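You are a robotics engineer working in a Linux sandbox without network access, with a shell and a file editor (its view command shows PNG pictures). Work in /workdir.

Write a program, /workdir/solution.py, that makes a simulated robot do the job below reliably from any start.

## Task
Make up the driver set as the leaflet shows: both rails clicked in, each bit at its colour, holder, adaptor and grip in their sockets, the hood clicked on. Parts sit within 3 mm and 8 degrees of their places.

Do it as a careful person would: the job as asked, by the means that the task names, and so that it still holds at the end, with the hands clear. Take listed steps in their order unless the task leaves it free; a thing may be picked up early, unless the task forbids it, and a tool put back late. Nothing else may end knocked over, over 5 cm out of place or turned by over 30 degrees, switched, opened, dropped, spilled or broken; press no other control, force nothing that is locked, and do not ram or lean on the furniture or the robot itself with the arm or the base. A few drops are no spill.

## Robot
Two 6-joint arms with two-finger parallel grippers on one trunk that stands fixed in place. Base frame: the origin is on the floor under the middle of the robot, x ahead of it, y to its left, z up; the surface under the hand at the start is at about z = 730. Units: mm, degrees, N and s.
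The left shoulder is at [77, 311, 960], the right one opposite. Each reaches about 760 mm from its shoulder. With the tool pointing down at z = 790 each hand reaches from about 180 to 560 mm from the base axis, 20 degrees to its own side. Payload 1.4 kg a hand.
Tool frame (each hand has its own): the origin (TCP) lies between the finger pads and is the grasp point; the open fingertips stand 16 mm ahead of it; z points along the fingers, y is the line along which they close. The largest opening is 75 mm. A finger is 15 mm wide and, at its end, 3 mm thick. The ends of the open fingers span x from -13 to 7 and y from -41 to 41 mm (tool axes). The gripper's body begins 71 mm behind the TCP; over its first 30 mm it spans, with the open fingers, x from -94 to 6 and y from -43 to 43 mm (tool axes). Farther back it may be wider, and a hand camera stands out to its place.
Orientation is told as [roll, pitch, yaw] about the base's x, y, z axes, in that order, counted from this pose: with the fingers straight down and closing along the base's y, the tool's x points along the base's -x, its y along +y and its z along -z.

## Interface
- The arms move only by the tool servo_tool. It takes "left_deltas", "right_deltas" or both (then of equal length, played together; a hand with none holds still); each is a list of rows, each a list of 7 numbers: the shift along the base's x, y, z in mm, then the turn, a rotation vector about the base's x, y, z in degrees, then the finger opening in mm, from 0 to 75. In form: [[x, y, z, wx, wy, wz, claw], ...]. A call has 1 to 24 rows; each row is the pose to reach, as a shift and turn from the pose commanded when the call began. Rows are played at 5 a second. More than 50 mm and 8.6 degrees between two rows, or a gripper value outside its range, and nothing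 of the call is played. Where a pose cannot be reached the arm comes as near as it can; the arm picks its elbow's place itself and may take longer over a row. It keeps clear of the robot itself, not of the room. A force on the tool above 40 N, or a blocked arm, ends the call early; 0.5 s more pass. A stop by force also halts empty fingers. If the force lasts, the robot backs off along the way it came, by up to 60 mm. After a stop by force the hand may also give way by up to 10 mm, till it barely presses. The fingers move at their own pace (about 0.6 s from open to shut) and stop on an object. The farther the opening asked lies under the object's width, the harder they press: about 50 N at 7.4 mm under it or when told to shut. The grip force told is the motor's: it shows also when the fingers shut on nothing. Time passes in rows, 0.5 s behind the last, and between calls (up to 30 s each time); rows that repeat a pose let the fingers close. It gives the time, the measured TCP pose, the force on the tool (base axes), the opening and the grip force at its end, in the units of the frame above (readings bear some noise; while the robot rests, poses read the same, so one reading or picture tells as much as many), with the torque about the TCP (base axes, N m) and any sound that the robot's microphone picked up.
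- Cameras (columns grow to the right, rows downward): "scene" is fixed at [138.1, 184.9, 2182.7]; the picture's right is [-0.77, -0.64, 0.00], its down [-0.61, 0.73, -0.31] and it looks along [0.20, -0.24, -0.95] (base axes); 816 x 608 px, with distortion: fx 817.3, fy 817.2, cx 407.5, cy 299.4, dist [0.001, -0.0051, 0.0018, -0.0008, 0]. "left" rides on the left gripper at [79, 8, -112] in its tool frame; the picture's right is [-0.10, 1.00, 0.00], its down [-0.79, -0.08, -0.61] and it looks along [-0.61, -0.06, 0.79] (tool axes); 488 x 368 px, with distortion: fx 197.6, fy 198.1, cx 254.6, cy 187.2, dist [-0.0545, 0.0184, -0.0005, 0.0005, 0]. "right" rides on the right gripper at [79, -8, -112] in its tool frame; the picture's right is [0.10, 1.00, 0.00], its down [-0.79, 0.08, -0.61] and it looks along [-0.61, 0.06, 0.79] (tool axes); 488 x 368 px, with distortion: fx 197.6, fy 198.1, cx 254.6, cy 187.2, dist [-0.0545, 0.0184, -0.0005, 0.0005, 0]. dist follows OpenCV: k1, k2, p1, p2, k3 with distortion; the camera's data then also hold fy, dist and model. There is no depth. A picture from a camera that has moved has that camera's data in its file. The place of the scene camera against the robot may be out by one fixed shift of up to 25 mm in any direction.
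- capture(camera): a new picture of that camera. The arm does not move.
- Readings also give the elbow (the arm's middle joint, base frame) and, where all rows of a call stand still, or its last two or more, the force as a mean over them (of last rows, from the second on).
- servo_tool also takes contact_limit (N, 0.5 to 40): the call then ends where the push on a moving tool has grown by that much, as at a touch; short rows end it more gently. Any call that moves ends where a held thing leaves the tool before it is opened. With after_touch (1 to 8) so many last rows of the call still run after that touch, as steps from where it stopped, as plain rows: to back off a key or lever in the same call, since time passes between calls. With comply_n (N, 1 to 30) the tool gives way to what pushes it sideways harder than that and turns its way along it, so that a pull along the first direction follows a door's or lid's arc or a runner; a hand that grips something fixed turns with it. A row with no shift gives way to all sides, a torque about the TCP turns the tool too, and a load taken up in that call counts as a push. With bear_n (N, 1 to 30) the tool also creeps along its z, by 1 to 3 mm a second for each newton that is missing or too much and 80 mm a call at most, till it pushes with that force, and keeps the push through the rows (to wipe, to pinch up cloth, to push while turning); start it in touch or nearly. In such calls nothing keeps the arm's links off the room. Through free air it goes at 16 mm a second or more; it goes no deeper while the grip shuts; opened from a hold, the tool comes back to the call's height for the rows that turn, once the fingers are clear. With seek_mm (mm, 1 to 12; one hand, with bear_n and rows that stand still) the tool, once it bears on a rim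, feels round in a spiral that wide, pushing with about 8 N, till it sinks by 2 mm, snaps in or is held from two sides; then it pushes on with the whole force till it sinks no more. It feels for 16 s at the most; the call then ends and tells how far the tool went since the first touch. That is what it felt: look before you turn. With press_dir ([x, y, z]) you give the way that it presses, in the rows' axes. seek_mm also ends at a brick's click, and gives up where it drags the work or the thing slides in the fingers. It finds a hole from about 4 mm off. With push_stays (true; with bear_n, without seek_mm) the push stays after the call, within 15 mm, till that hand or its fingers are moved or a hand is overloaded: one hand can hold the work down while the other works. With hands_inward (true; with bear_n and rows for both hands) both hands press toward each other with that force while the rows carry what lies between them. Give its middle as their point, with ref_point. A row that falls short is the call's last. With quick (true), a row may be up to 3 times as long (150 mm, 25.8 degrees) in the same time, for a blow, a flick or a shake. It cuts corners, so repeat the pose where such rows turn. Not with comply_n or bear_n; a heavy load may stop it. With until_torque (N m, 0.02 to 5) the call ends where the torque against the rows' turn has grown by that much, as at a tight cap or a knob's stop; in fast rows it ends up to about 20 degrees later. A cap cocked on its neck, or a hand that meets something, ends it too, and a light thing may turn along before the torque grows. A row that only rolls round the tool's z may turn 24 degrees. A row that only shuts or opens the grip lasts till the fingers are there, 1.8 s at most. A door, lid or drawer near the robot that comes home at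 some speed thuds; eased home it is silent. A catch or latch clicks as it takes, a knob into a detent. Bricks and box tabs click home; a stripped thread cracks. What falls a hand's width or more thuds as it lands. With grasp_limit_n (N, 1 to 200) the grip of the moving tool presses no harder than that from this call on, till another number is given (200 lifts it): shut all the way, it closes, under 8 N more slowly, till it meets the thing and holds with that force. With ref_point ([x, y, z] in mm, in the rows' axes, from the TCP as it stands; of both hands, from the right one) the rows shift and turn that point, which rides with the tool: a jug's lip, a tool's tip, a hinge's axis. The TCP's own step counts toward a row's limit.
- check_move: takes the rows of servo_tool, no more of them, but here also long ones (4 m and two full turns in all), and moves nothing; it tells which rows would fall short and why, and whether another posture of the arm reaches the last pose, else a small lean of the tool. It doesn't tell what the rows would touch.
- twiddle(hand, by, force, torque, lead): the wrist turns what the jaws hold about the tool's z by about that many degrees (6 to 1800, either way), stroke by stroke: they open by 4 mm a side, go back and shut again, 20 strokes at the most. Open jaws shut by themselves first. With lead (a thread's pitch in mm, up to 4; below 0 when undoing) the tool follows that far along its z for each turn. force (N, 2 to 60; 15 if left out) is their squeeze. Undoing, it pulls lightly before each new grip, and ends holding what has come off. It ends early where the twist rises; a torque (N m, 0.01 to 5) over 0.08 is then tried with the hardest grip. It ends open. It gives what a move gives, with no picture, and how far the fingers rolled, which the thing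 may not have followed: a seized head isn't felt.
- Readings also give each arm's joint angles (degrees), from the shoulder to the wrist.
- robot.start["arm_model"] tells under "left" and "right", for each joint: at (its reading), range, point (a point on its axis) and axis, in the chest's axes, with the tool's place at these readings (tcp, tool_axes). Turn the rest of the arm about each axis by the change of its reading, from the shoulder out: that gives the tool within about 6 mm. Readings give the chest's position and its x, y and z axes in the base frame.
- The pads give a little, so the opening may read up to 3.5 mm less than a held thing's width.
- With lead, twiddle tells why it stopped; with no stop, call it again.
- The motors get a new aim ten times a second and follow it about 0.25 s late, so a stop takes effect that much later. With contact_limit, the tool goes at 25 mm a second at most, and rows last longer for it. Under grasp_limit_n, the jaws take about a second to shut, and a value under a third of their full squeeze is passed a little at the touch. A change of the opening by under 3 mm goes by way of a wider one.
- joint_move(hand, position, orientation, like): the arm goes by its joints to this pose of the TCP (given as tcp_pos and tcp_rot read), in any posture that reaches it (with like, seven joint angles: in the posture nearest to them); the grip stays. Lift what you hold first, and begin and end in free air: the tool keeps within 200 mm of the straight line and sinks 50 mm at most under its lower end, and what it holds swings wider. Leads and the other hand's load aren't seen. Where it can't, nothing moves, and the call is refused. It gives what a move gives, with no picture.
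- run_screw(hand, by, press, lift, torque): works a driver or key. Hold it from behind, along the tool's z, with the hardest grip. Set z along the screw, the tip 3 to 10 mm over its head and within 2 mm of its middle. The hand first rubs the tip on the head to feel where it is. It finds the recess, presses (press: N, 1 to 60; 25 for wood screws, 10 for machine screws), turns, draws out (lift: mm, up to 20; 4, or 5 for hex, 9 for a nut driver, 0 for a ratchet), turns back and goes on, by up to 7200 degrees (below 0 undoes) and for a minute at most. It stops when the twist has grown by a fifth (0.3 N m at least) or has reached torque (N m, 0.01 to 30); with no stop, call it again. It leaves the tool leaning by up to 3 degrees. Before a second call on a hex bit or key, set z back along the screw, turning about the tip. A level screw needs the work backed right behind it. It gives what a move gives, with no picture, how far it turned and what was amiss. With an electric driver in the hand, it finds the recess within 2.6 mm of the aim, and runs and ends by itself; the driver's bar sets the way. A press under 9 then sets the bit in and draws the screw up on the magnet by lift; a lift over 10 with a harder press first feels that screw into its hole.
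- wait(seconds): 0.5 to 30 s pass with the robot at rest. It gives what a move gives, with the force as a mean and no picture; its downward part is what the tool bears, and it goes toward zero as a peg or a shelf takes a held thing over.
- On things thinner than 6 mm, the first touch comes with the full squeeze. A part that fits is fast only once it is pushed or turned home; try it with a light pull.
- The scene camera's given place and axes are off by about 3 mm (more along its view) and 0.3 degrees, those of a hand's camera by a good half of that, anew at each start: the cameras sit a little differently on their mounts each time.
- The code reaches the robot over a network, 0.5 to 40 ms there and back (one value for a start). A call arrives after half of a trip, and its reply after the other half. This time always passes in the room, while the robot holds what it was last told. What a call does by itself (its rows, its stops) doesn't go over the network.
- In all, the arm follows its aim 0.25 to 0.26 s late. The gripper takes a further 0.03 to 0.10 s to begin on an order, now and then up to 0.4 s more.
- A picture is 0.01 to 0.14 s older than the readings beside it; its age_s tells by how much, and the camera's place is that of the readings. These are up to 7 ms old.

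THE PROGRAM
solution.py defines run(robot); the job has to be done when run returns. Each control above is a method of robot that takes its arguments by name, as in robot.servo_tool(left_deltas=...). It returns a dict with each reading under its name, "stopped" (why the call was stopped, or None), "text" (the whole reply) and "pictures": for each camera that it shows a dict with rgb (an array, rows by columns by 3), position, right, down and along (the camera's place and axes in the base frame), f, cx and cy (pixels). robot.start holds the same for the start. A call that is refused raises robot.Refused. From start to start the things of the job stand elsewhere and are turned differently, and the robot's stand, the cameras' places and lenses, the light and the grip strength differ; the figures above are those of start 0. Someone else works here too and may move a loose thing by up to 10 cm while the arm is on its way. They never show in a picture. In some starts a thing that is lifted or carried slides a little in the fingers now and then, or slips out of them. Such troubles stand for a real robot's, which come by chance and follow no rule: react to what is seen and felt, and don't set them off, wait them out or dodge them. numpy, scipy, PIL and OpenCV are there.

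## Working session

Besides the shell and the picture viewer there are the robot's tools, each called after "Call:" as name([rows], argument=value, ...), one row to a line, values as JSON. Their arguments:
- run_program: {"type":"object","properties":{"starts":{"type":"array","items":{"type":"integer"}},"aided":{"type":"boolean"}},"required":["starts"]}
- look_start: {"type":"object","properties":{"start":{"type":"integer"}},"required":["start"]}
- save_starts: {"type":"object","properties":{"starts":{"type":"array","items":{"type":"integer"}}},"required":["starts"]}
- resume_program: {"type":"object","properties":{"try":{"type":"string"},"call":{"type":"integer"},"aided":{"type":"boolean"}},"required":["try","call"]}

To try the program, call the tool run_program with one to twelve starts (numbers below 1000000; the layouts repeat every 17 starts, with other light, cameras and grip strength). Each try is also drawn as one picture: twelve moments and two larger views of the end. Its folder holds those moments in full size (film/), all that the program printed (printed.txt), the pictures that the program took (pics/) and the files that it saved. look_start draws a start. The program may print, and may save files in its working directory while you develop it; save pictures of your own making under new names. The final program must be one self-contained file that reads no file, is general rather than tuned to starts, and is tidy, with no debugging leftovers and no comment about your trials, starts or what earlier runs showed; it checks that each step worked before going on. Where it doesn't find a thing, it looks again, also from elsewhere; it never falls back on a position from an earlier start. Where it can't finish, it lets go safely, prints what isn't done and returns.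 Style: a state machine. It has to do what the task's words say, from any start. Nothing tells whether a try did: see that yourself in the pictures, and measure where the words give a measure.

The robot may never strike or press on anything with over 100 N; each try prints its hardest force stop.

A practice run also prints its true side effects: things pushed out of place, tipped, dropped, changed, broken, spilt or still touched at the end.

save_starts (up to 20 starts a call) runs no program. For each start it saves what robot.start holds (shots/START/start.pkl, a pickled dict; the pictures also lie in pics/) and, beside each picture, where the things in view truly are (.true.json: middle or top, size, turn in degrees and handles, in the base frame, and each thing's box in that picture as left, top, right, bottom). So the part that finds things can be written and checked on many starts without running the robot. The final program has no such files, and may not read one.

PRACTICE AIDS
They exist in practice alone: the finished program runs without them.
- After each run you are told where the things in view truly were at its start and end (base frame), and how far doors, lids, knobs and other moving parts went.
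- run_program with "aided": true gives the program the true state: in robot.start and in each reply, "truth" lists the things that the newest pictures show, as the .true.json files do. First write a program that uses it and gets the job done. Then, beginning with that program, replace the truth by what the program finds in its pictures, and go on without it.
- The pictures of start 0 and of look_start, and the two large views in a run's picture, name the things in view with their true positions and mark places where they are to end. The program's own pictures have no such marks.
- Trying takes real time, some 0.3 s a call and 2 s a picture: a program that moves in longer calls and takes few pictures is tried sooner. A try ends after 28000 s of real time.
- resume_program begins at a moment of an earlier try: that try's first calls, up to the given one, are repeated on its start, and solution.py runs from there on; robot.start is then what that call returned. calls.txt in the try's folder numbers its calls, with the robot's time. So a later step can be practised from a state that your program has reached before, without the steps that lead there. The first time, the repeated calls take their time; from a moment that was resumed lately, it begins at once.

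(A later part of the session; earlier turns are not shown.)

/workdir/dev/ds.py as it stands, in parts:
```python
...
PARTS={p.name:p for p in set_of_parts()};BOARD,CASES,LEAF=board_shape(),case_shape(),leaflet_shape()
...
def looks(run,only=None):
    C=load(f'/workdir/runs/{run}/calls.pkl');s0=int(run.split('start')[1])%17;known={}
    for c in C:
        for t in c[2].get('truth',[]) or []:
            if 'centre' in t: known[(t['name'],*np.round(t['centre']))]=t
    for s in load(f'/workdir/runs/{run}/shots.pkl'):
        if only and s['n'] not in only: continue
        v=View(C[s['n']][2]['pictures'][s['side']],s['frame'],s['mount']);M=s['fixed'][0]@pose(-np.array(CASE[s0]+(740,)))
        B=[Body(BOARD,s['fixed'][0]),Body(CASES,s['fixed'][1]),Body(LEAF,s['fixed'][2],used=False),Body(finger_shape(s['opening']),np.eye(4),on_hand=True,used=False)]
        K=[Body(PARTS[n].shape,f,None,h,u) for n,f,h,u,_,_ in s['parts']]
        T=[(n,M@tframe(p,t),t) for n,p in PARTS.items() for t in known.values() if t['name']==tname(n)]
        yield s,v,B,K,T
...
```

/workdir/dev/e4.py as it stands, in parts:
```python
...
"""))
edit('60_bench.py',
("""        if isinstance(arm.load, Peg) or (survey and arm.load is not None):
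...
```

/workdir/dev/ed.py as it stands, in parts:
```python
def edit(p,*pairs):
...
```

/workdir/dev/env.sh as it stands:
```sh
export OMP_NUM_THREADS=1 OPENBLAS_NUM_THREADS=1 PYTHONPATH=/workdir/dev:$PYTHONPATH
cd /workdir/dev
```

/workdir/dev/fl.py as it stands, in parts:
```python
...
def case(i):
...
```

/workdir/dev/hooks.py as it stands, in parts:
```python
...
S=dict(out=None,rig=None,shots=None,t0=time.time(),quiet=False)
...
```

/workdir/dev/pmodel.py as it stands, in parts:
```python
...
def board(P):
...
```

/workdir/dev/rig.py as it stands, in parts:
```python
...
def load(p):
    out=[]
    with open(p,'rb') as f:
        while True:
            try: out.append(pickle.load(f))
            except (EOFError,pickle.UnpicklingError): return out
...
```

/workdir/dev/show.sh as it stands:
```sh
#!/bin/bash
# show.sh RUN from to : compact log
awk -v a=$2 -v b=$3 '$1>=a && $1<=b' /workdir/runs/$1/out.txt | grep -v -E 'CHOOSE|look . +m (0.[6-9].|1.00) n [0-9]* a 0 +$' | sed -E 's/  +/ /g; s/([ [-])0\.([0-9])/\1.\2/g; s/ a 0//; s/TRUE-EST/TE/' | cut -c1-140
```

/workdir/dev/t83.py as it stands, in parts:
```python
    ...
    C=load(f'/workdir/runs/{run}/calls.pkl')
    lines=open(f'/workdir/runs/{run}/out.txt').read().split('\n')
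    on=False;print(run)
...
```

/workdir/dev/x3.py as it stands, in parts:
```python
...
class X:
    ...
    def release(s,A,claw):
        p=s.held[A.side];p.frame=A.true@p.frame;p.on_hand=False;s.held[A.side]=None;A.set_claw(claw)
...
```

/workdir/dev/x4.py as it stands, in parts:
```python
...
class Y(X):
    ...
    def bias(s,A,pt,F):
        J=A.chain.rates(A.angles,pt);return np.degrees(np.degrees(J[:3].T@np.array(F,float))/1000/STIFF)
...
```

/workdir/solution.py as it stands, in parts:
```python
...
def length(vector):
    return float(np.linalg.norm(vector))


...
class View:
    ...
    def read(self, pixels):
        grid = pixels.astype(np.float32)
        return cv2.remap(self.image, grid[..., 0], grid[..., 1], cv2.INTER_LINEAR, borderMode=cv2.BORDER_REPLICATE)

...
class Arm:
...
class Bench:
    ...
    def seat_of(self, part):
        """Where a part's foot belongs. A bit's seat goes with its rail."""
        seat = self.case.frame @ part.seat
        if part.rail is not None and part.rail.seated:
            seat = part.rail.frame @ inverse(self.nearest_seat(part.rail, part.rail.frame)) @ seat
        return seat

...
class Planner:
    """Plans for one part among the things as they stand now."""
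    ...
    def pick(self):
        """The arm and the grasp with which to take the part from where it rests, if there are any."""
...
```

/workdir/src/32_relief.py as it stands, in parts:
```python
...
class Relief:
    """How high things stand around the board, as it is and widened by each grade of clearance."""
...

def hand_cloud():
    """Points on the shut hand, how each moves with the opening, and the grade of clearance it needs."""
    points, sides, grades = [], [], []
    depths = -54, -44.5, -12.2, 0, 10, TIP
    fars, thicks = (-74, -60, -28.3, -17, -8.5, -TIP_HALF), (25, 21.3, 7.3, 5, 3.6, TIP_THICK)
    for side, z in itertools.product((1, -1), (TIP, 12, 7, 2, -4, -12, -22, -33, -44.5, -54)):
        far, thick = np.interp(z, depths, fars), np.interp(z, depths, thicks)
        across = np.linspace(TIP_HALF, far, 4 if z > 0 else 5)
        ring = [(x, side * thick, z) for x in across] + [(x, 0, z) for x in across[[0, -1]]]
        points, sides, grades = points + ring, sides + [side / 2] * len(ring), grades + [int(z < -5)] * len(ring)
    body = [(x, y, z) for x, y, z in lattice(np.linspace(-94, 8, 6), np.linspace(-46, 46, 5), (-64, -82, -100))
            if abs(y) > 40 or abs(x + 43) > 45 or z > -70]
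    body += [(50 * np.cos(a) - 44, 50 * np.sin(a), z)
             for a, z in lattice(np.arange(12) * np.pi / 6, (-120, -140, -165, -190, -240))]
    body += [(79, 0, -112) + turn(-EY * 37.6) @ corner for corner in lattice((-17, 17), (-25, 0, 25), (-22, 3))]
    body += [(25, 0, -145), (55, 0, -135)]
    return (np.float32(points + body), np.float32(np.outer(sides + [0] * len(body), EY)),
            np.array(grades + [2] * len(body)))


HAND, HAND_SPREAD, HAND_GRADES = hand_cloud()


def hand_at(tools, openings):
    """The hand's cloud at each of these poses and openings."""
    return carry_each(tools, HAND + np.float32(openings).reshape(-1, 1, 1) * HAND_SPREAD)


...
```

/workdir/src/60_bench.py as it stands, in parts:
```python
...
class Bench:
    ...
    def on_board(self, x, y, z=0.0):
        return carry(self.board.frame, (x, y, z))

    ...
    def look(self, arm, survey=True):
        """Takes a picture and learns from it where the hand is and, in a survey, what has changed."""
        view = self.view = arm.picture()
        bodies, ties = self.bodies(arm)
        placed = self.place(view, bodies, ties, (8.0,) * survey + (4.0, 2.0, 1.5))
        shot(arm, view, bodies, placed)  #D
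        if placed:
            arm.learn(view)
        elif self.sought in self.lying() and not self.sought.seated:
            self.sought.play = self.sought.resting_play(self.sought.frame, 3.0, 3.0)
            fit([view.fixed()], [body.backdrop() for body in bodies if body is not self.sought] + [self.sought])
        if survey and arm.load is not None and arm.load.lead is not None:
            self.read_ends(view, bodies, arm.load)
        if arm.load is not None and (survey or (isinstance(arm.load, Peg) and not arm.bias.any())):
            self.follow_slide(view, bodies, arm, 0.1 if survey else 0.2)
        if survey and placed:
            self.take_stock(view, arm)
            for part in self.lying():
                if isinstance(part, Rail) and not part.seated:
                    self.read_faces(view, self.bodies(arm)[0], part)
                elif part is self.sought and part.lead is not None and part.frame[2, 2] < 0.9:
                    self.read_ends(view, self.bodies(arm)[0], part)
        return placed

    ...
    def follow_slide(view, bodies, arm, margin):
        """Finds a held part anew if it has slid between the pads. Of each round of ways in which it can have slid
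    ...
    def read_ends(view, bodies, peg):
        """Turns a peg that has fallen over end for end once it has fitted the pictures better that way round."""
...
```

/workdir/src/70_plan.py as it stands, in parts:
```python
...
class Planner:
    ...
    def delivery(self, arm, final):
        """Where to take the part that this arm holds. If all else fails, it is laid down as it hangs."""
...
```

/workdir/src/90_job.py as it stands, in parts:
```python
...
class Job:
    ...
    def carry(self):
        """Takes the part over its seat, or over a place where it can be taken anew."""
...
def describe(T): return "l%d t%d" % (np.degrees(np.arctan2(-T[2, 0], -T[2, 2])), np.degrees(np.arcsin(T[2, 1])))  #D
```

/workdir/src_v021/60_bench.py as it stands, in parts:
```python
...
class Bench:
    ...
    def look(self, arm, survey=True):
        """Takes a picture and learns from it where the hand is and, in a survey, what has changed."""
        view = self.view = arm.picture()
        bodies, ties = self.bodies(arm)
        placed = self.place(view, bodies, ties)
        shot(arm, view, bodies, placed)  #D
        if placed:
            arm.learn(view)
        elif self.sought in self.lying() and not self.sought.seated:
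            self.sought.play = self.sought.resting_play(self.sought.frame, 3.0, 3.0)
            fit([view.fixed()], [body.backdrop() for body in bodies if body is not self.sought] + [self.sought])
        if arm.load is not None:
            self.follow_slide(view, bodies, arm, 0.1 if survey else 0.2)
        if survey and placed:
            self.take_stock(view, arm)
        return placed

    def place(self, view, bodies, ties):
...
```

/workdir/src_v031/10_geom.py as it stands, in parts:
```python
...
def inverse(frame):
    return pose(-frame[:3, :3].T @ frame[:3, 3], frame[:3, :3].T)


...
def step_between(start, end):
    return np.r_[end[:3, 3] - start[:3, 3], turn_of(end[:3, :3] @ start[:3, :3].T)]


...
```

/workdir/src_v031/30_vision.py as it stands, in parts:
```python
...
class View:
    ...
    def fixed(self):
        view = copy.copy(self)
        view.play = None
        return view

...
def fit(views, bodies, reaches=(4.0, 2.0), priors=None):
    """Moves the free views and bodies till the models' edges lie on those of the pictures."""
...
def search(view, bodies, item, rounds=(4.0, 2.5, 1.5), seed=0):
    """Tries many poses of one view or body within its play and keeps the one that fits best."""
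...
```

```bash
cd /workdir && . dev/env.sh && cat lib.py | head -20; cat > t92.py <<'E'
from ds import *
import solution as S, re, time, types
new=(S.HAND,S.HAND_SPREAD,S.HAND_GRADES)
ns=dict(vars(S));src=open('/workdir/src_v031/32_relief.py').read();exec(src[src.index('def hand_cloud'):src.index('def hand_at')],ns)
old=(ns['HAND'],ns['HAND_SPREAD'],ns['HAND_GRADES']);print(len(old[0]),len(new[0]))
for run in sys.argv[1:]:
    C=load(f'/workdir/runs/{run}/calls.pkl');robot=types.SimpleNamespace(start=C[0][2])
    shots=load(f'/workdir/runs/{run}/shots.pkl')
    aps=[(int(l.split()[0]),' '.join(l.split()[2:-1])) for l in open(f'/workdir/runs/{run}/out.txt') if ' GRASP ' in l]
    out=[]
    for n,name in aps:
        s=[x for x in shots if x['n']<=n][-1]
        b=Bench();b.board.frame,b.case.frame,b.leaflet.frame=s['fixed'];b.ground=Relief(b.board,[b.board,b.case,b.leaflet])
        free=list(b.parts)
        for (nm,f,h,u,_,_) in s['parts']:
            p=next(p for p in free if p.name==nm);free.remove(p);p.frame=f;p.found=True
            p.seated=length(f[:3,3]-b.seat_of(p)[:3,3])<4;p.keyed=p.racked
        part=next((p for p in b.parts if p.name==name and not p.seated and p.found),None)
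        if part is None: continue
        arms=[Arm(robot,'left'),Arm(robot,'right')];r=[]
        for cloud in (old,new):
            S.HAND,S.HAND_SPREAD,S.HAND_GRADES=cloud
            P=Planner(b,arms,part);t=time.process_time();P.pick();r.append((P.way.cost if P.way else -1,time.process_time()-t))
        out.append('%s %.1f>%.1f'%(name[:4],r[0][0],r[1][0])+(' (%.0fs)'%r[1][1] if r[1][1]>4 else ''))
    print(run,'; '.join(out),flush=True)
E
timeout 560 python3 t92.py 040_start158 040_start160 040_start161 040_start163 040_start165 040_start167 040_start168 2>&1 | tail -30
```

```text
import glob,pickle,json,sys,time,os
for _f in sorted(glob.glob('/workdir/src/*.py')): exec(compile(open(_f).read(),_f,'exec'))
from mont import mont
np.set_printoptions(precision=2,suppress=True,linewidth=180)
CASE={0:(520,-130),1:(470,-80),2:(520,-30),3:(470,-130),4:(470,-80),5:(520,-80),6:(470,-130),7:(470,20),8:(470,-80),9:(470,-30),10:(470,-30),11:(470,20),12:(520,20),13:(470,-80),14:(520,-130),15:(470,-130),16:(470,20)}
def tcp(o,side): return pose(o[side+'_tcp_pos'],Rotation.from_euler('xyz',o[side+'_tcp_rot'],degrees=True).as_matrix()@TOOL_DOWN)
def overlay(view,bodies,scale=3,crop=None,rot=True,gamma=0.8):
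    im=(255*(view.image/255)**gamma).astype(np.uint8)[:,:,::-1]
    im=cv2.resize(im,None,fx=scale,fy=scale,interpolation=cv2.INTER_CUBIC)
    e=Edges(view,bodies)
    if len(e.local):
        off,al=e.match(view,2.)
        for p,o,a in zip(e.pixels,off,al):
            c=(0,255,0) if a>.55 and abs(o)<.5 else (0,255,255) if a>.55 and abs(o)<1 else (0,0,255)
            cv2.circle(im,tuple(np.round(((p+.5)*scale-.5)*4).astype(int)),4,c,-1,cv2.LINE_AA,2)
    if crop is not None:
        x0,y0,x1,y1=[max(0,int(v*scale)) for v in crop];im=im[y0:y1,x0:x1]
    return np.ascontiguousarray(im[::-1,::-1] if rot else im)
192 272
040_start158 rail 18.5>18.5; rail 2.7>2.7; rail 43.1>43.1; rail 2.0>2.0; red  0.4>0.4; oran 2.5>2.5; yell 2.7>2.7; gree 2.9>2.9; blue 1.3>1.3; purp 4.7>4.7; pink 4.3>4.3; whit 6.7>6.7; hold 0.4>0.4; adap 0.6>0.6; grip 1.1>1.1; grip 1.1>1.1; hood 2.6>2.6
040_start160 rail 17.7>17.7; rail 1.7>1.7; rail 12.6>12.6; rail 1.7>1.7; red  0.0>0.0; oran 0.2>0.2; yell 0.2>0.2; gree 0.3>0.3; blue 0.0>0.0; purp 0.7>0.7; pink 1.1>1.1; whit 1.1>1.1; hold 0.4>0.4; adap 0.6>0.6; grip 13.7>13.7; grip 1.1>1.1; hood 0.3>0.3
040_start161 rail 11.9>11.9; rail 1.7>1.7; rail 31.0>31.0 (4s); rail 13.4>13.4; rail 12.5>12.5; rail 1.7>1.7; red  0.0>0.0; oran 0.7>0.7; yell 0.8>0.8; gree 1.1>1.1; blue 0.4>0.4; purp 1.7>1.7; pink 3.0>3.0; whit 4.0>4.0; hold 12.5>12.5; hold 14.2>14.2; hold 12.5>12.5; hold 12.5>12.5
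040_start163 rail 12.4>12.4; rail 15.8>15.8; rail 1.7>1.7; red  0.0>0.0; oran 0.7>0.7; yell 1.0>1.0; gree 1.1>1.1; blue 0.9>0.9; purp 1.7>1.7; pink 2.7>2.7; whit 3.5>3.5; hold 0.2>0.2; adap 0.6>0.6; grip 1.1>1.1; grip 1.1>1.1; hood 0.3>0.3
040_start165 rail 36.3>36.3 (5s); rail 8.3>8.3; rail 2.5>2.5; red  0.0>0.0; oran 0.7>0.7; yell 1.0>1.0; gree 1.1>1.1; blue 0.9>0.9; purp 1.4>1.4; pink 2.3>2.3; whit 2.6>2.6; hold 1.5>1.5; adap 0.8>0.8; grip 1.1>1.1; hood 1.1>1.1
040_start167 rail 11.2>11.2; rail 1.7>1.7; rail 34.9>34.9 (4s); rail 12.0>12.0; rail 1.7>1.7; red  0.4>0.4; oran 1.7>1.7; yell 1.3>1.3; gree 3.9>3.9; blue 0.4>0.4; purp 4.3>4.3; pink 2.6>2.6; whit 6.0>6.0; whit 12.8>12.8; whit 0.0>0.0; hold 0.0>0.0; adap 0.7>0.7; grip 1.1>1.1; hood 0.3>0.3
040_start168 rail 30.6>30.6 (4s); rail 33.9>33.9 (5s); rail 1.7>1.7; rail 11.0>11.0; red  0.4>0.4; oran 0.9>0.9; yell 0.5>0.5; gree 2.6>2.6; blue 0.0>0.0; purp 1.3>1.3; pink 1.0>1.0; whit 4.4>4.4; hold 0.0>0.0; adap 0.6>0.6; grip 1.1>1.1; hood 7.9>7.9
```

```bash
cd /workdir && . dev/env.sh && sed -i 's/import solution as S, re/import lib as S, re/' t92.py && timeout 560 python3 t92.py 040_start158 040_start160 040_start161 040_start163 040_start165 040_start167 040_start168 2>&1 | tail -30
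```

```text
192 272
040_start158 rail 18.5>18.5; rail 2.7>2.7; rail 43.0>43.1; rail 2.0>2.0; red  0.4>0.4; oran 2.5>2.5; yell 2.7>2.7; gree 2.9>2.9; blue 1.3>1.3; purp 4.7>4.7; pink 4.3>4.3; whit 6.7>6.7; hold 0.4>0.4; adap 0.6>0.6; grip 1.1>1.1; grip 1.1>1.1; hood 2.6>2.6
040_start160 rail 17.7>17.7; rail 1.7>1.7; rail 12.6>12.6; rail 1.7>1.7; red  0.0>0.0; oran 0.2>0.2; yell 0.2>0.2; gree 0.3>0.3; blue 0.0>0.0; purp 0.7>0.7; pink 1.1>1.1; whit 1.1>1.1; hold 0.4>0.4; adap 0.6>0.6; grip 13.7>13.7; grip 1.1>1.1; hood 0.3>0.3
040_start161 rail 11.9>11.9; rail 1.7>1.7; rail 31.0>31.0 (4s); rail 13.1>13.4; rail 12.5>12.5; rail 1.7>1.7; red  0.0>0.0; oran 0.7>0.7; yell 0.8>0.8; gree 1.1>1.1; blue 0.4>0.4; purp 1.7>1.7; pink 3.0>3.0; whit 4.0>4.0; hold 12.5>12.5; hold 14.2>14.2; hold 12.5>12.5; hold 12.5>12.5
040_start163 rail 12.4>12.4; rail 15.8>15.8; rail 1.7>1.7; red  0.0>0.0; oran 0.7>0.7; yell 1.0>1.0; gree 1.1>1.1; blue 0.9>0.9; purp 1.7>1.7; pink 2.7>2.7; whit 3.5>3.5; hold 0.2>0.2; adap 0.6>0.6; grip 1.1>1.1; grip 1.1>1.1; hood 0.3>0.3
040_start165 rail 36.3>36.3 (5s); rail 8.3>8.3; rail 2.5>2.5; red  0.0>0.0; oran 0.7>0.7; yell 1.0>1.0; gree 1.1>1.1; blue 0.9>0.9; purp 1.4>1.4; pink 2.3>2.3; whit 2.6>2.6; hold 1.5>1.5; adap 0.8>0.8; grip 1.1>1.1; hood 1.1>1.1
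040_start167 rail 11.2>11.2; rail 1.7>1.7; rail 34.9>34.9 (5s); rail 12.0>12.0; rail 1.7>1.7; red  0.4>0.4; oran 1.7>1.7; yell 1.3>1.3; gree 3.9>3.9; blue 0.4>0.4; purp 4.3>4.3; pink 2.6>2.6; whit 6.0>6.0; whit 12.8>12.8; whit 0.0>0.0; hold 0.0>0.0; adap 0.7>0.7; grip 1.1>1.1; hood 0.3>0.3
040_start168 rail 30.6>30.6 (6s); rail 33.9>33.9 (7s); rail 1.7>1.7; rail 11.0>11.0; red  0.4>0.4; oran 0.9>0.9; yell 0.5>0.5; gree 2.6>2.6; blue 0.0>0.0; purp 1.3>1.3; pink 1.0>1.0; whit 4.4>4.4; hold 0.0>0.0; adap 0.6>0.6; grip 1.1>1.1; hood 7.9>7.9
```

```bash
cd /workdir && . dev/env.sh && cat > t93.py <<'E'
from ds import *
import lib as S, types
new=(S.HAND,S.HAND_SPREAD,S.HAND_GRADES)
ns=dict(vars(S));src=open('/workdir/src_v031/32_relief.py').read();exec(src[src.index('def hand_cloud'):src.index('def hand_at')],ns)
old=(ns['HAND'],ns['HAND_SPREAD'],ns['HAND_GRADES'])
run='040_start161'
C=load(f'/workdir/runs/{run}/calls.pkl');robot=types.SimpleNamespace(start=C[0][2])
s=[x for x in load(f'/workdir/runs/{run}/shots.pkl') if x['n']==113][0]
b=Bench();b.board.frame,b.case.frame,b.leaflet.frame=s['fixed'];b.ground=Relief(b.board,[b.board,b.case,b.leaflet])
free=list(b.parts)
for (nm,f,h,u,_,_) in s['parts']:
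    p=next(p for p in free if p.name==nm);free.remove(p);p.frame=f;p.found=True;p.on_hand=h
    if h: part=p
arms=[Arm(robot,'left'),Arm(robot,'right')];arm=arms[1];arm.true=s['frame'];arm.opening=13
for cloud in (old,new):
  for cr in ([],[b.on_board(-34,-340)]):
    S.HAND,S.HAND_SPREAD,S.HAND_GRADES=cloud;part.cramped=cr
    w=Planner(b,arms,part).delivery(arm,False);T=w.release@inverse(part.frame)
    print(round(w.cost,2),carry(inverse(b.board.frame),w.rest[:3,3]),describe(T),[(p.name,np.round(carry(inverse(T)@p.frame,2*p.middle))) for p in b.parts if p.name in('holder','grip','adaptor')])
E
python3 t93.py
```

```text
11.44 [ -34. -340.    0.] l20 t-55 [('holder', array([-80.,  16., -57.])), ('adaptor', array([-153.,   58.,  -79.])), ('grip', array([ 25., -10., -47.]))]
11.98 [  68. -100.    0.] l20 t-55 [('holder', array([  92.,   22., -130.])), ('adaptor', array([ 22.,  18., -79.])), ('grip', array([ 165.,   57., -203.]))]
12.12 [  68. -100.    0.] l20 t-55 [('holder', array([  92.,   22., -130.])), ('adaptor', array([ 22.,  18., -79.])), ('grip', array([ 165.,   57., -203.]))]
12.12 [  68. -100.    0.] l20 t-55 [('holder', array([  92.,   22., -130.])), ('adaptor', array([ 22.,  18., -79.])), ('grip', array([ 165.,   57., -203.]))]
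```

```bash
cd /workdir && . dev/env.sh && ./show.sh 040_start168 471 590 | grep -v -E "trimmed|align|check " | cut -c1-130 | head -90
```

```text
471 INSPECT hood right
477 APPROACH hood right
477 pick right l35 t0 True [11.8]
479 doubt hood 152.00 .92
479 found hood [126.6 -235.2 29.8] [-.00 .00 1.00] 1.35 .91 False False
479 GRASP hood right
489 shut 57.70 [16.3 .00 51.3]
491 look r m .91 n 680 held .88 TE [-1.13 -2.1 -.16] tilt 0/0
491 lifted 57.70
491 CARRY hood right
491 way .32 seat l33 t0 [88.7]
493 look r m .72 n 559 held .56 TE [.44 -1.42 -1.8] tilt 2/1
493 slid hood [4.7 -.11 -3.0 -.00 2.7 .04] .56 .82 177.00 165.00
493 CARRY hood right
493 way .44 seat l36 t0 [88.3]
495 look r m .82 n 532 held .81 TE [.51 1.9 -1.05] tilt 0/0
496 LINE_UP hood right
497 look r m .71 n 591 held .27 TE [.38 .19 -1.36] tilt 4/0
506 look r m .69 n 588 held .28 TE [-.25 -.38 -1.18] tilt 5/0
515 look r m .72 n 584 held .31 TE [.52 .02 -.91] tilt 4/1
520 dip -> [.60 1.05 7.2 .31 .05 .04]
520 CLICK_IN hood right
522 look r m .72 n 647 held .34 TE [.50 .27 -.90] tilt 3/2
522 push 7.67 2 .00 -> [1.34 4.8 5.6 1.42 -.21 -.26] [-2.1 -1.20 6.5] 
524 look r m .72 n 610 held .34 TE [.05 -.15 -.86] tilt 3/2
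524 push 2 3 .00 -> [1.7 5.3 5.6 1.5 .28 -.03] [-6.0 -2.0 6.5] 
524 BACK_OFF hood right
526 LINE_UP hood right
527 look r m .70 n 678 held .26 TE [1.00 .05 -.72] tilt 3/2
536 look r m .73 n 584 held .28 TE [1.03 .05 -1.33] tilt 4/0
545 look r m .71 n 589 held .29 TE [.76 .01 -1.44] tilt 4/0
553 SETBACK the part did not get over its place
553 RECOVER hood right
556 look r m .76 n 555 held .34 TE [1.6 .23 -1.14] tilt 4/1
556 slid hood [2.8 .01 -1.7 .09 4.1 .07] .34 .73 163.00 160.00
556 CARRY hood right
556 way .65 seat l40 t0 [84.6]
559 look r m .80 n 520 held .78 TE [1.24 1.8 -1.11] tilt 1/1
560 LINE_UP hood right
561 look r m .71 n 559 held .66 TE [.19 1.41 -.75] tilt 0/0
570 look r m .77 n 594 held .59 TE [.81 1.32 -.60] tilt 0/0
579 dip -> [.17 .16 3.8 .04 .53 .11]
579 CLICK_IN hood right
581 look r m .74 n 667 held .61 TE [.31 2.0 -1.26] tilt 0/0
581 push 4.34 2 .00 -> [1.07 .05 2.0 .11 .35 -.12] [.70 -1.10 6.5] 
582 press 6 0 [.60 -.90 9.1] 
583 press 10 0 [-1.8 .00 13.5] 
584 press 15 0 [-2.3 -.80 18.6] snap
584 LET_GO hood right
588 FINISH hood right
590 END cpu 119 real 1394
```

```bash
cd /workdir && . dev/env.sh && ./show.sh 040_start167 342 425 | grep -v -E "trimmed|align|check " | cut -c1-130 | head -70; ./show.sh 040_start165 398 410 | cut -c1-130 | head -20
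```

```text
342 dip -> [.04 -.73 10.6 -.75 .22 .27]
342 SLIP_IN pink bit right
344 look r m .90 n 681 held .53 TE [-.01 .09 -.01] tilt 1/0
344 push 5 2 .00 -> [.16 .25 1.31 -.26 -.33 .39] [1.10 .50 2.2] 
344 LET_GO pink bit right
348 APPROACH white bit right
348 pick left l20 t0 True [43.0]
351 GRASP white bit left
356 shut 10.50 [11.4 .00 36.6]
358 look l m .80 n 856 held .51 TE [.92 -.71 -.57] tilt 0/0
358 lifted 10.50
358 CARRY white bit left
358 way 6.03 [-136.0 60.0 -10.0] l19 t0 [51.1]
360 look l m .85 n 471 held .72 TE [-.04 -.05 .64] tilt 1/1
360 SET_DOWN white bit left
362 look l m .89 n 490 held .61 TE [.54 -.54 .45] tilt 1/1
364 LET_GO white bit left
369 found white bit [-146.7 73.2 -4.0] [-1.00 -.00 .00] 1.04 .66 False False
369 ends white bit .09 .63 .54 33.40 40.50
369 APPROACH white bit left
369 pick right l-32 t0 False [39.9]
374 ends white bit .15 .73 .68 26.20 26.20
374 GRASP white bit right
379 floor -2.78 -2.17 [-3.8 -5.8 6.3]
380 floor -.20 -2.37 [-3.1 -4.3 8.3]
382 shut 10.50 [24.8 -.00 29.6]
384 look r m .80 n 864 held .27 TE [.23 -1.12 -.00] tilt 88/90
384 ends white bit .25 .25 .16 30.30 29.60
384 lifted 10.50
384 CARRY white bit right
384 way 8.56 [-68.0 60.0 .00] l58 t0 [96.2]
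387 look r m .89 n 788 held .42 TE [.28 .06 -1.24] tilt 2/0
387 ends white bit .57 .53 .20 26.30 29.60
387 slid white bit [1.9 .04 1.21 .00 -.00 -.00] .42 .67 25.30 26.90
387 SET_DOWN white bit right
389 look r m .63 n 731 held .55 TE [-1.20 -.29 .69] tilt 2/1
391 LET_GO white bit right
396 found white bit [-66.7 59.7 24.7] [.00 .00 1.00] 1.08 .90 False False
396 APPROACH white bit right
396 pick right l20 t0 True [84.0]
398 GRASP white bit right
402 shut 10.50 [11.4 .00 37.9]
404 look r m .86 n 515 held .78 TE [-.12 -.37 -.39] tilt 1/1
404 ends white bit .70 .76 .63 33.20 33.80
404 lifted 10.50
404 CARRY white bit right
404 way .40 seat l19 t0 [43.5]
406 look r m .82 n 619 held .67 TE [-.01 -.36 -.05] tilt 0/0
406 ends white bit .84 .65 .51 33.50 35.10
407 LINE_UP white bit right
408 look r m .82 n 598 held .73 TE [-.56 -.09 .07] tilt 1/1
417 look r m .81 n 592 held .66 TE [-.26 -.32 -.55] tilt 0/0
420 dip -> [-.14 -.27 11.9 -.53 .02 .56]
420 SLIP_IN white bit right
422 look r m .82 n 585 held .68 TE [-.55 .18 -.17] tilt 0/0
422 push 5 2 .00 -> [.09 .09 10.6 -.15 -.03 .40] [1.7 .40 7.0] 
424 look r m .82 n 593 held .68 TE [-.46 .24 -.00] tilt 0/0
424 push 6 3 .00 -> [.13 .22 10.5 .23 -.03 .32] [-.90 .60 9.5] 
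398 look l m .80 n 578 held .62 TE [.36 -.49 .42] tilt 1/0
398 push 3.38 3 .00 -> [.04 .38 -.25 .00 .01 .14] [-3.6 4.9 4.3] 
398 LET_GO white bit left
402 check white bit [.83 -.02 -.38 .18] 32.10 .63
402 INSPECT white bit left
404 check red bit [2.0 -.08 .28 .21] 24.80 .93
404 check orange bit [2.1 .26 .37 .20] 22.10 .80
404 check yellow bit [1.8 .21 .01 .22] 24.50 .74
404 check green bit [1.7 .46 -.06 -.02] 21.50 .79
404 check blue bit [1.37 -.02 .08 .27] 13.40 1.00
404 check purple bit [1.9 .33 -.03 .16] 18.90 .78
404 check pink bit [2.0 -.38 -.63 .91] 19.40 .61
404 check white bit [1.10 -.08 -.31 .38] 21.30 .51
406 check red bit [1.9 -1.29 .41 1.8] 35.00 .78
406 check orange bit [2.2 -1.05 .30 1.8] 30.80 .76
406 check yellow bit [2.1 -.24 .46 .56] 25.80 .77
406 check green bit [1.8 .23 -.08 -.04] 24.80 .84
406 check blue bit [1.40 .50 -.44 -.53] 22.60 .75
406 check purple bit [1.9 .29 -.02 .44] 25.50 .95
406 check pink bit [2.3 -.15 -.44 .47] 22.40 .79
```

```bash
cd /workdir && python3 - <<'E'
import glob,re
rows=[]
for f in sorted(glob.glob('runs/0[34][0-9]_start*/out.txt')):
    if int(f.split('/')[1][:3])<33: continue
    state=None;part=None;out=[]
    for l in open(f):
        w=l.split()
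        if len(w)>2 and w[1].isupper() and w[1]!='SETBACK': state,part=w[1],w[2]
        m=re.search(r'look .*held ([\d.]+).*tilt (\d+)/(\d+)',l)
        if m and state in('LINE_UP',) and part in('rail','hood'):
            rows.append((part,float(m[1]),abs(int(m[2])-int(m[3])),f.split('/')[1],w[0]))
import numpy as np
for p in('rail','hood'):
    r=[x for x in rows if x[0]==p];print(p,len(r),np.percentile([x[1] for x in r],[0,2,5,10,25,50]).round(2))
    print([(x[3][1:3]+'/'+x[3][9:],x[4],x[1],x[2]) for x in r if x[1]<0.45 or x[2]>2])
E
```

```text
rail 233 [0.12 0.67 0.72 0.75 0.8  0.84]
[('37/126', '56', 0.14, 1), ('37/126', '63', 0.12, 2), ('37/126', '82', 0.15, 0)]
hood 191 [0.26 0.29 0.36 0.4  0.45 0.52]
[('34/68', '487', 0.36, 0), ('34/75', '640', 0.4, 1), ('34/76', '519', 0.42, 1), ('35/103', '516', 0.41, 1), ('35/113', '397', 0.43, 1), ('35/113', '401', 0.41, 0), ('35/115', '509', 0.41, 1), ('35/116', '606', 0.4, 0), ('37/119', '737', 0.51, 3), ('37/119', '806', 0.55, 3), ('37/123', '502', 0.44, 0), ('37/123', '508', 0.37, 0), ('37/126', '581', 0.44, 0), ('37/127', '532', 0.43, 0), ('37/128', '462', 0.44, 0), ('38/138', '554', 0.44, 0), ('38/138', '561', 0.44, 0), ('38/140', '455', 0.41, 0), ('38/140', '464', 0.38, 0), ('38/142', '473', 0.36, 1), ('38/142', '482', 0.44, 1), ('38/143', '507', 0.41, 0), ('38/143', '516', 0.4, 0), ('39/146', '460', 0.44, 1), ('39/147', '492', 0.41, 0), ('39/149', '491', 0.43, 1), ('39/150', '1217', 0.36, 0), ('39/150', '1222', 0.35, 1), ('39/152', '447', 0.43, 0), ('39/152', '450', 0.4, 0), ('39/153', '592', 0.41, 0), ('39/153', '601', 0.38, 1), ('39/154', '522', 0.38, 0), ('39/156', '497', 0.41, 1), ('39/156', '505', 0.41, 1), ('40/158', '558', 0.44, 0), ('40/163', '536', 0.44, 0), ('40/164', '453', 0.44, 0), ('40/164', '462', 0.4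, 1), ('40/164', '467', 0.39, 0), ('40/166', '445', 0.41, 0), ('40/167', '567', 0.44, 0), ('40/168', '497', 0.27, 4), ('40/168', '506', 0.28, 5), ('40/168', '515', 0.31, 3), ('40/168', '527', 0.26, 1), ('40/168', '536', 0.28, 4), ('40/168', '545', 0.29, 4), ('40/169', '503', 0.43, 1)]
```

```bash
cd /workdir && . dev/env.sh && cat > t94.py <<'E'
from ds import *
import types,re
def states(run):
    st=None;out={}
    for l in open(f'/workdir/runs/{run}/out.txt'):
        w=l.split()
        if len(w)>2 and w[1].isupper() and w[1]!='SETBACK': st=(w[1],w[2])
        if len(w)>2 and w[1]=='look' and st and st[0] in('LINE_UP','SET_DOWN') and st[1] in('rail','hood'): out[int(w[0])]=st
    return out
n=0
for run in sys.argv[1:]:
    st=states(run)
    for s,v,B,K,T in looks(run,list(st)):
        known=[];held=None
        for (nm,f,h,u,_,_) in s['parts']:
            p=copy.copy(PARTS[nm]);p.frame=p.anchor=f;p.used=u;p.on_hand=h;p.play=None;known.append(p)
            if h: held=p
        if held is None: continue
        fit([v.fixed()],B+known,(1.5,))
        m0,f0=held.match,held.frame
        arm=types.SimpleNamespace(load=held,true=s['frame'])
        Bench.follow_slide(v,B+known,arm,0.2);n+=1
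        if held.frame is not f0 or m0<0.33: print(run,s['n'],st[s['n']],'%.2f > %.2f'%(m0,held.match),step_between(f0,held.frame))
print(n)
E
timeout 570 python3 t94.py 040_start168 037_start126 037_start119 040_start158 040_start163 040_start164 040_start166 040_start167 040_start169 039_start150 039_start153 039_start156 038_start142 038_start140 2>&1 | tail -40
```

```text
040_start168 497 ('LINE_UP', 'hood') 0.26 > 0.60 [ 8.94  0.26 -8.12  0.23  5.61  0.6 ]
040_start168 506 ('LINE_UP', 'hood') 0.28 > 0.50 [ 3.33  0.05 -1.71  0.25  4.69  0.13]
040_start168 515 ('LINE_UP', 'hood') 0.31 > 0.31 [0. 0. 0. 0. 0. 0.]
040_start168 527 ('LINE_UP', 'hood') 0.26 > 0.53 [ 7.06 -0.11 -3.97  0.34  6.84  0.39]
040_start168 536 ('LINE_UP', 'hood') 0.27 > 0.27 [0. 0. 0. 0. 0. 0.]
040_start168 545 ('LINE_UP', 'hood') 0.30 > 0.30 [0. 0. 0. 0. 0. 0.]
037_start126 56 ('LINE_UP', 'rail') 0.14 > 0.73 [-6.23  0.04 -6.69  0.02 -0.07 -0.02]
037_start126 63 ('LINE_UP', 'rail') 0.12 > 0.76 [-6.23 -0.03 -6.69  0.   -0.08 -0.04]
037_start126 82 ('LINE_UP', 'rail') 0.14 > 0.70 [-6.11 -0.09 -6.63  0.08  0.01  0.04]
037_start126 106 ('SET_DOWN', 'rail') 0.06 > 0.06 [0. 0. 0. 0. 0. 0.]
037_start119 42 ('SET_DOWN', 'rail') 0.30 > 0.30 [0. 0. 0. 0. 0. 0.]
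037_start119 51 ('SET_DOWN', 'rail') 0.31 > 0.59 [ 1.37 -0.08  1.75 -0.06  3.36 -0.03]
038_start142 473 ('LINE_UP', 'hood') 0.36 > 0.58 [-0.08 -0.7  -3.27 -0.07  1.26 -0.38]
130
```

```bash
cd /workdir && . dev/env.sh && python3 - <<'E'
from ed import edit
edit('60_bench.py',
("""        if arm.load is not None and (survey or (isinstance(arm.load, Peg) and not arm.bias.any())):
            self.follow_slide(view, bodies, arm, 0.1 if survey else 0.2)
""","""        if arm.load is not None and not arm.bias.any() and (survey or isinstance(arm.load, Peg) or arm.load.match < 0.33):
            self.follow_slide(view, bodies, arm, 0.1 if survey else 0.2)
"""))
E
grep -n "bench.look(" /workdir/src/*.py | cut -c1-150; grep -n "bias" /workdir/src/*.py | cut -c1-140
```

```text
/workdir/src/80_hands.py:82:        return arm if self.bench.look(arm) else None
/workdir/src/80_hands.py:100:            self.bench.look(arm, survey=False)
/workdir/src/90_job.py:152:        self.bench.look(self.arm)
/workdir/src/90_job.py:169:        self.bench.look(arm)
/workdir/src/90_job.py:180:            self.bench.look(arm)
/workdir/src/90_job.py:217:        self.bench.look(arm)
/workdir/src/90_job.py:251:        placed = self.bench.look(arm)
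/workdir/src/90_job.py:297:        self.bench.look(arm, survey=False)
/workdir/src/90_job.py:391:        if self.bench.look(arm) and part.seated and isinstance(part, Peg):
/workdir/src/90_job.py:413:        self.bench.look(self.arm)
/workdir/src/50_arm.py:81:        self.bias, self.stickier = np.zeros(6), np.zeros((3, 6))
/workdir/src/50_arm.py:131:                self.command, self.bias, self.adrift = self.angles, np.zeros(6), True
/workdir/src/50_arm.py:146:        lead, rows = np.clip(self.command - self.bias - self.angles + DROOP, -LAG, LAG), []
/workdir/src/50_arm.py:165:        self.bias, self.parked = np.zeros(6), False
/workdir/src/50_arm.py:213:        bias = np.degrees(-force * rates / SPRING)
/workdir/src/50_arm.py:217:        rows, self.bias = rows + self.bias + shares * (bias - self.bias), bias
/workdir/src/50_arm.py:221:        self.bias = np.zeros(6)
/workdir/src/50_arm.py:234:        self.command, self.bias, self.adrift = command, np.zeros(6), False
/workdir/src/60_bench.py:139:        if arm.load is not None and not arm.bias.any() and (survey or isinstance(arm.load, Peg) or arm.load.mat
```

```bash
cd /workdir && . dev/env.sh && python3 - <<'E'
from ed import edit
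edit('60_bench.py',
("""        if survey and arm.load is not None and arm.load.lead is not None:
            self.read_ends(view, bodies, arm.load)
        if arm.load is not None and not arm.bias.any() and (survey or isinstance(arm.load, Peg) or arm.load.match < 0.33):
            self.follow_slide(view, bodies, arm, 0.1 if survey else 0.2)
""","""        if arm.load is not None:
            if survey and arm.load.lead is not None:
                self.read_ends(view, bodies, arm.load)
            if survey or (not arm.bias.any() and (isinstance(arm.load, Peg) or arm.load.match < 0.33)):
                self.follow_slide(view, bodies, arm, 0.1 if survey else 0.2)
"""))
E
cd /workdir && python3 build.py && python3 -c "import ast;ast.parse(open('solution.py').read())" && cp -r src src_v032
```

```text
2594 lines
```

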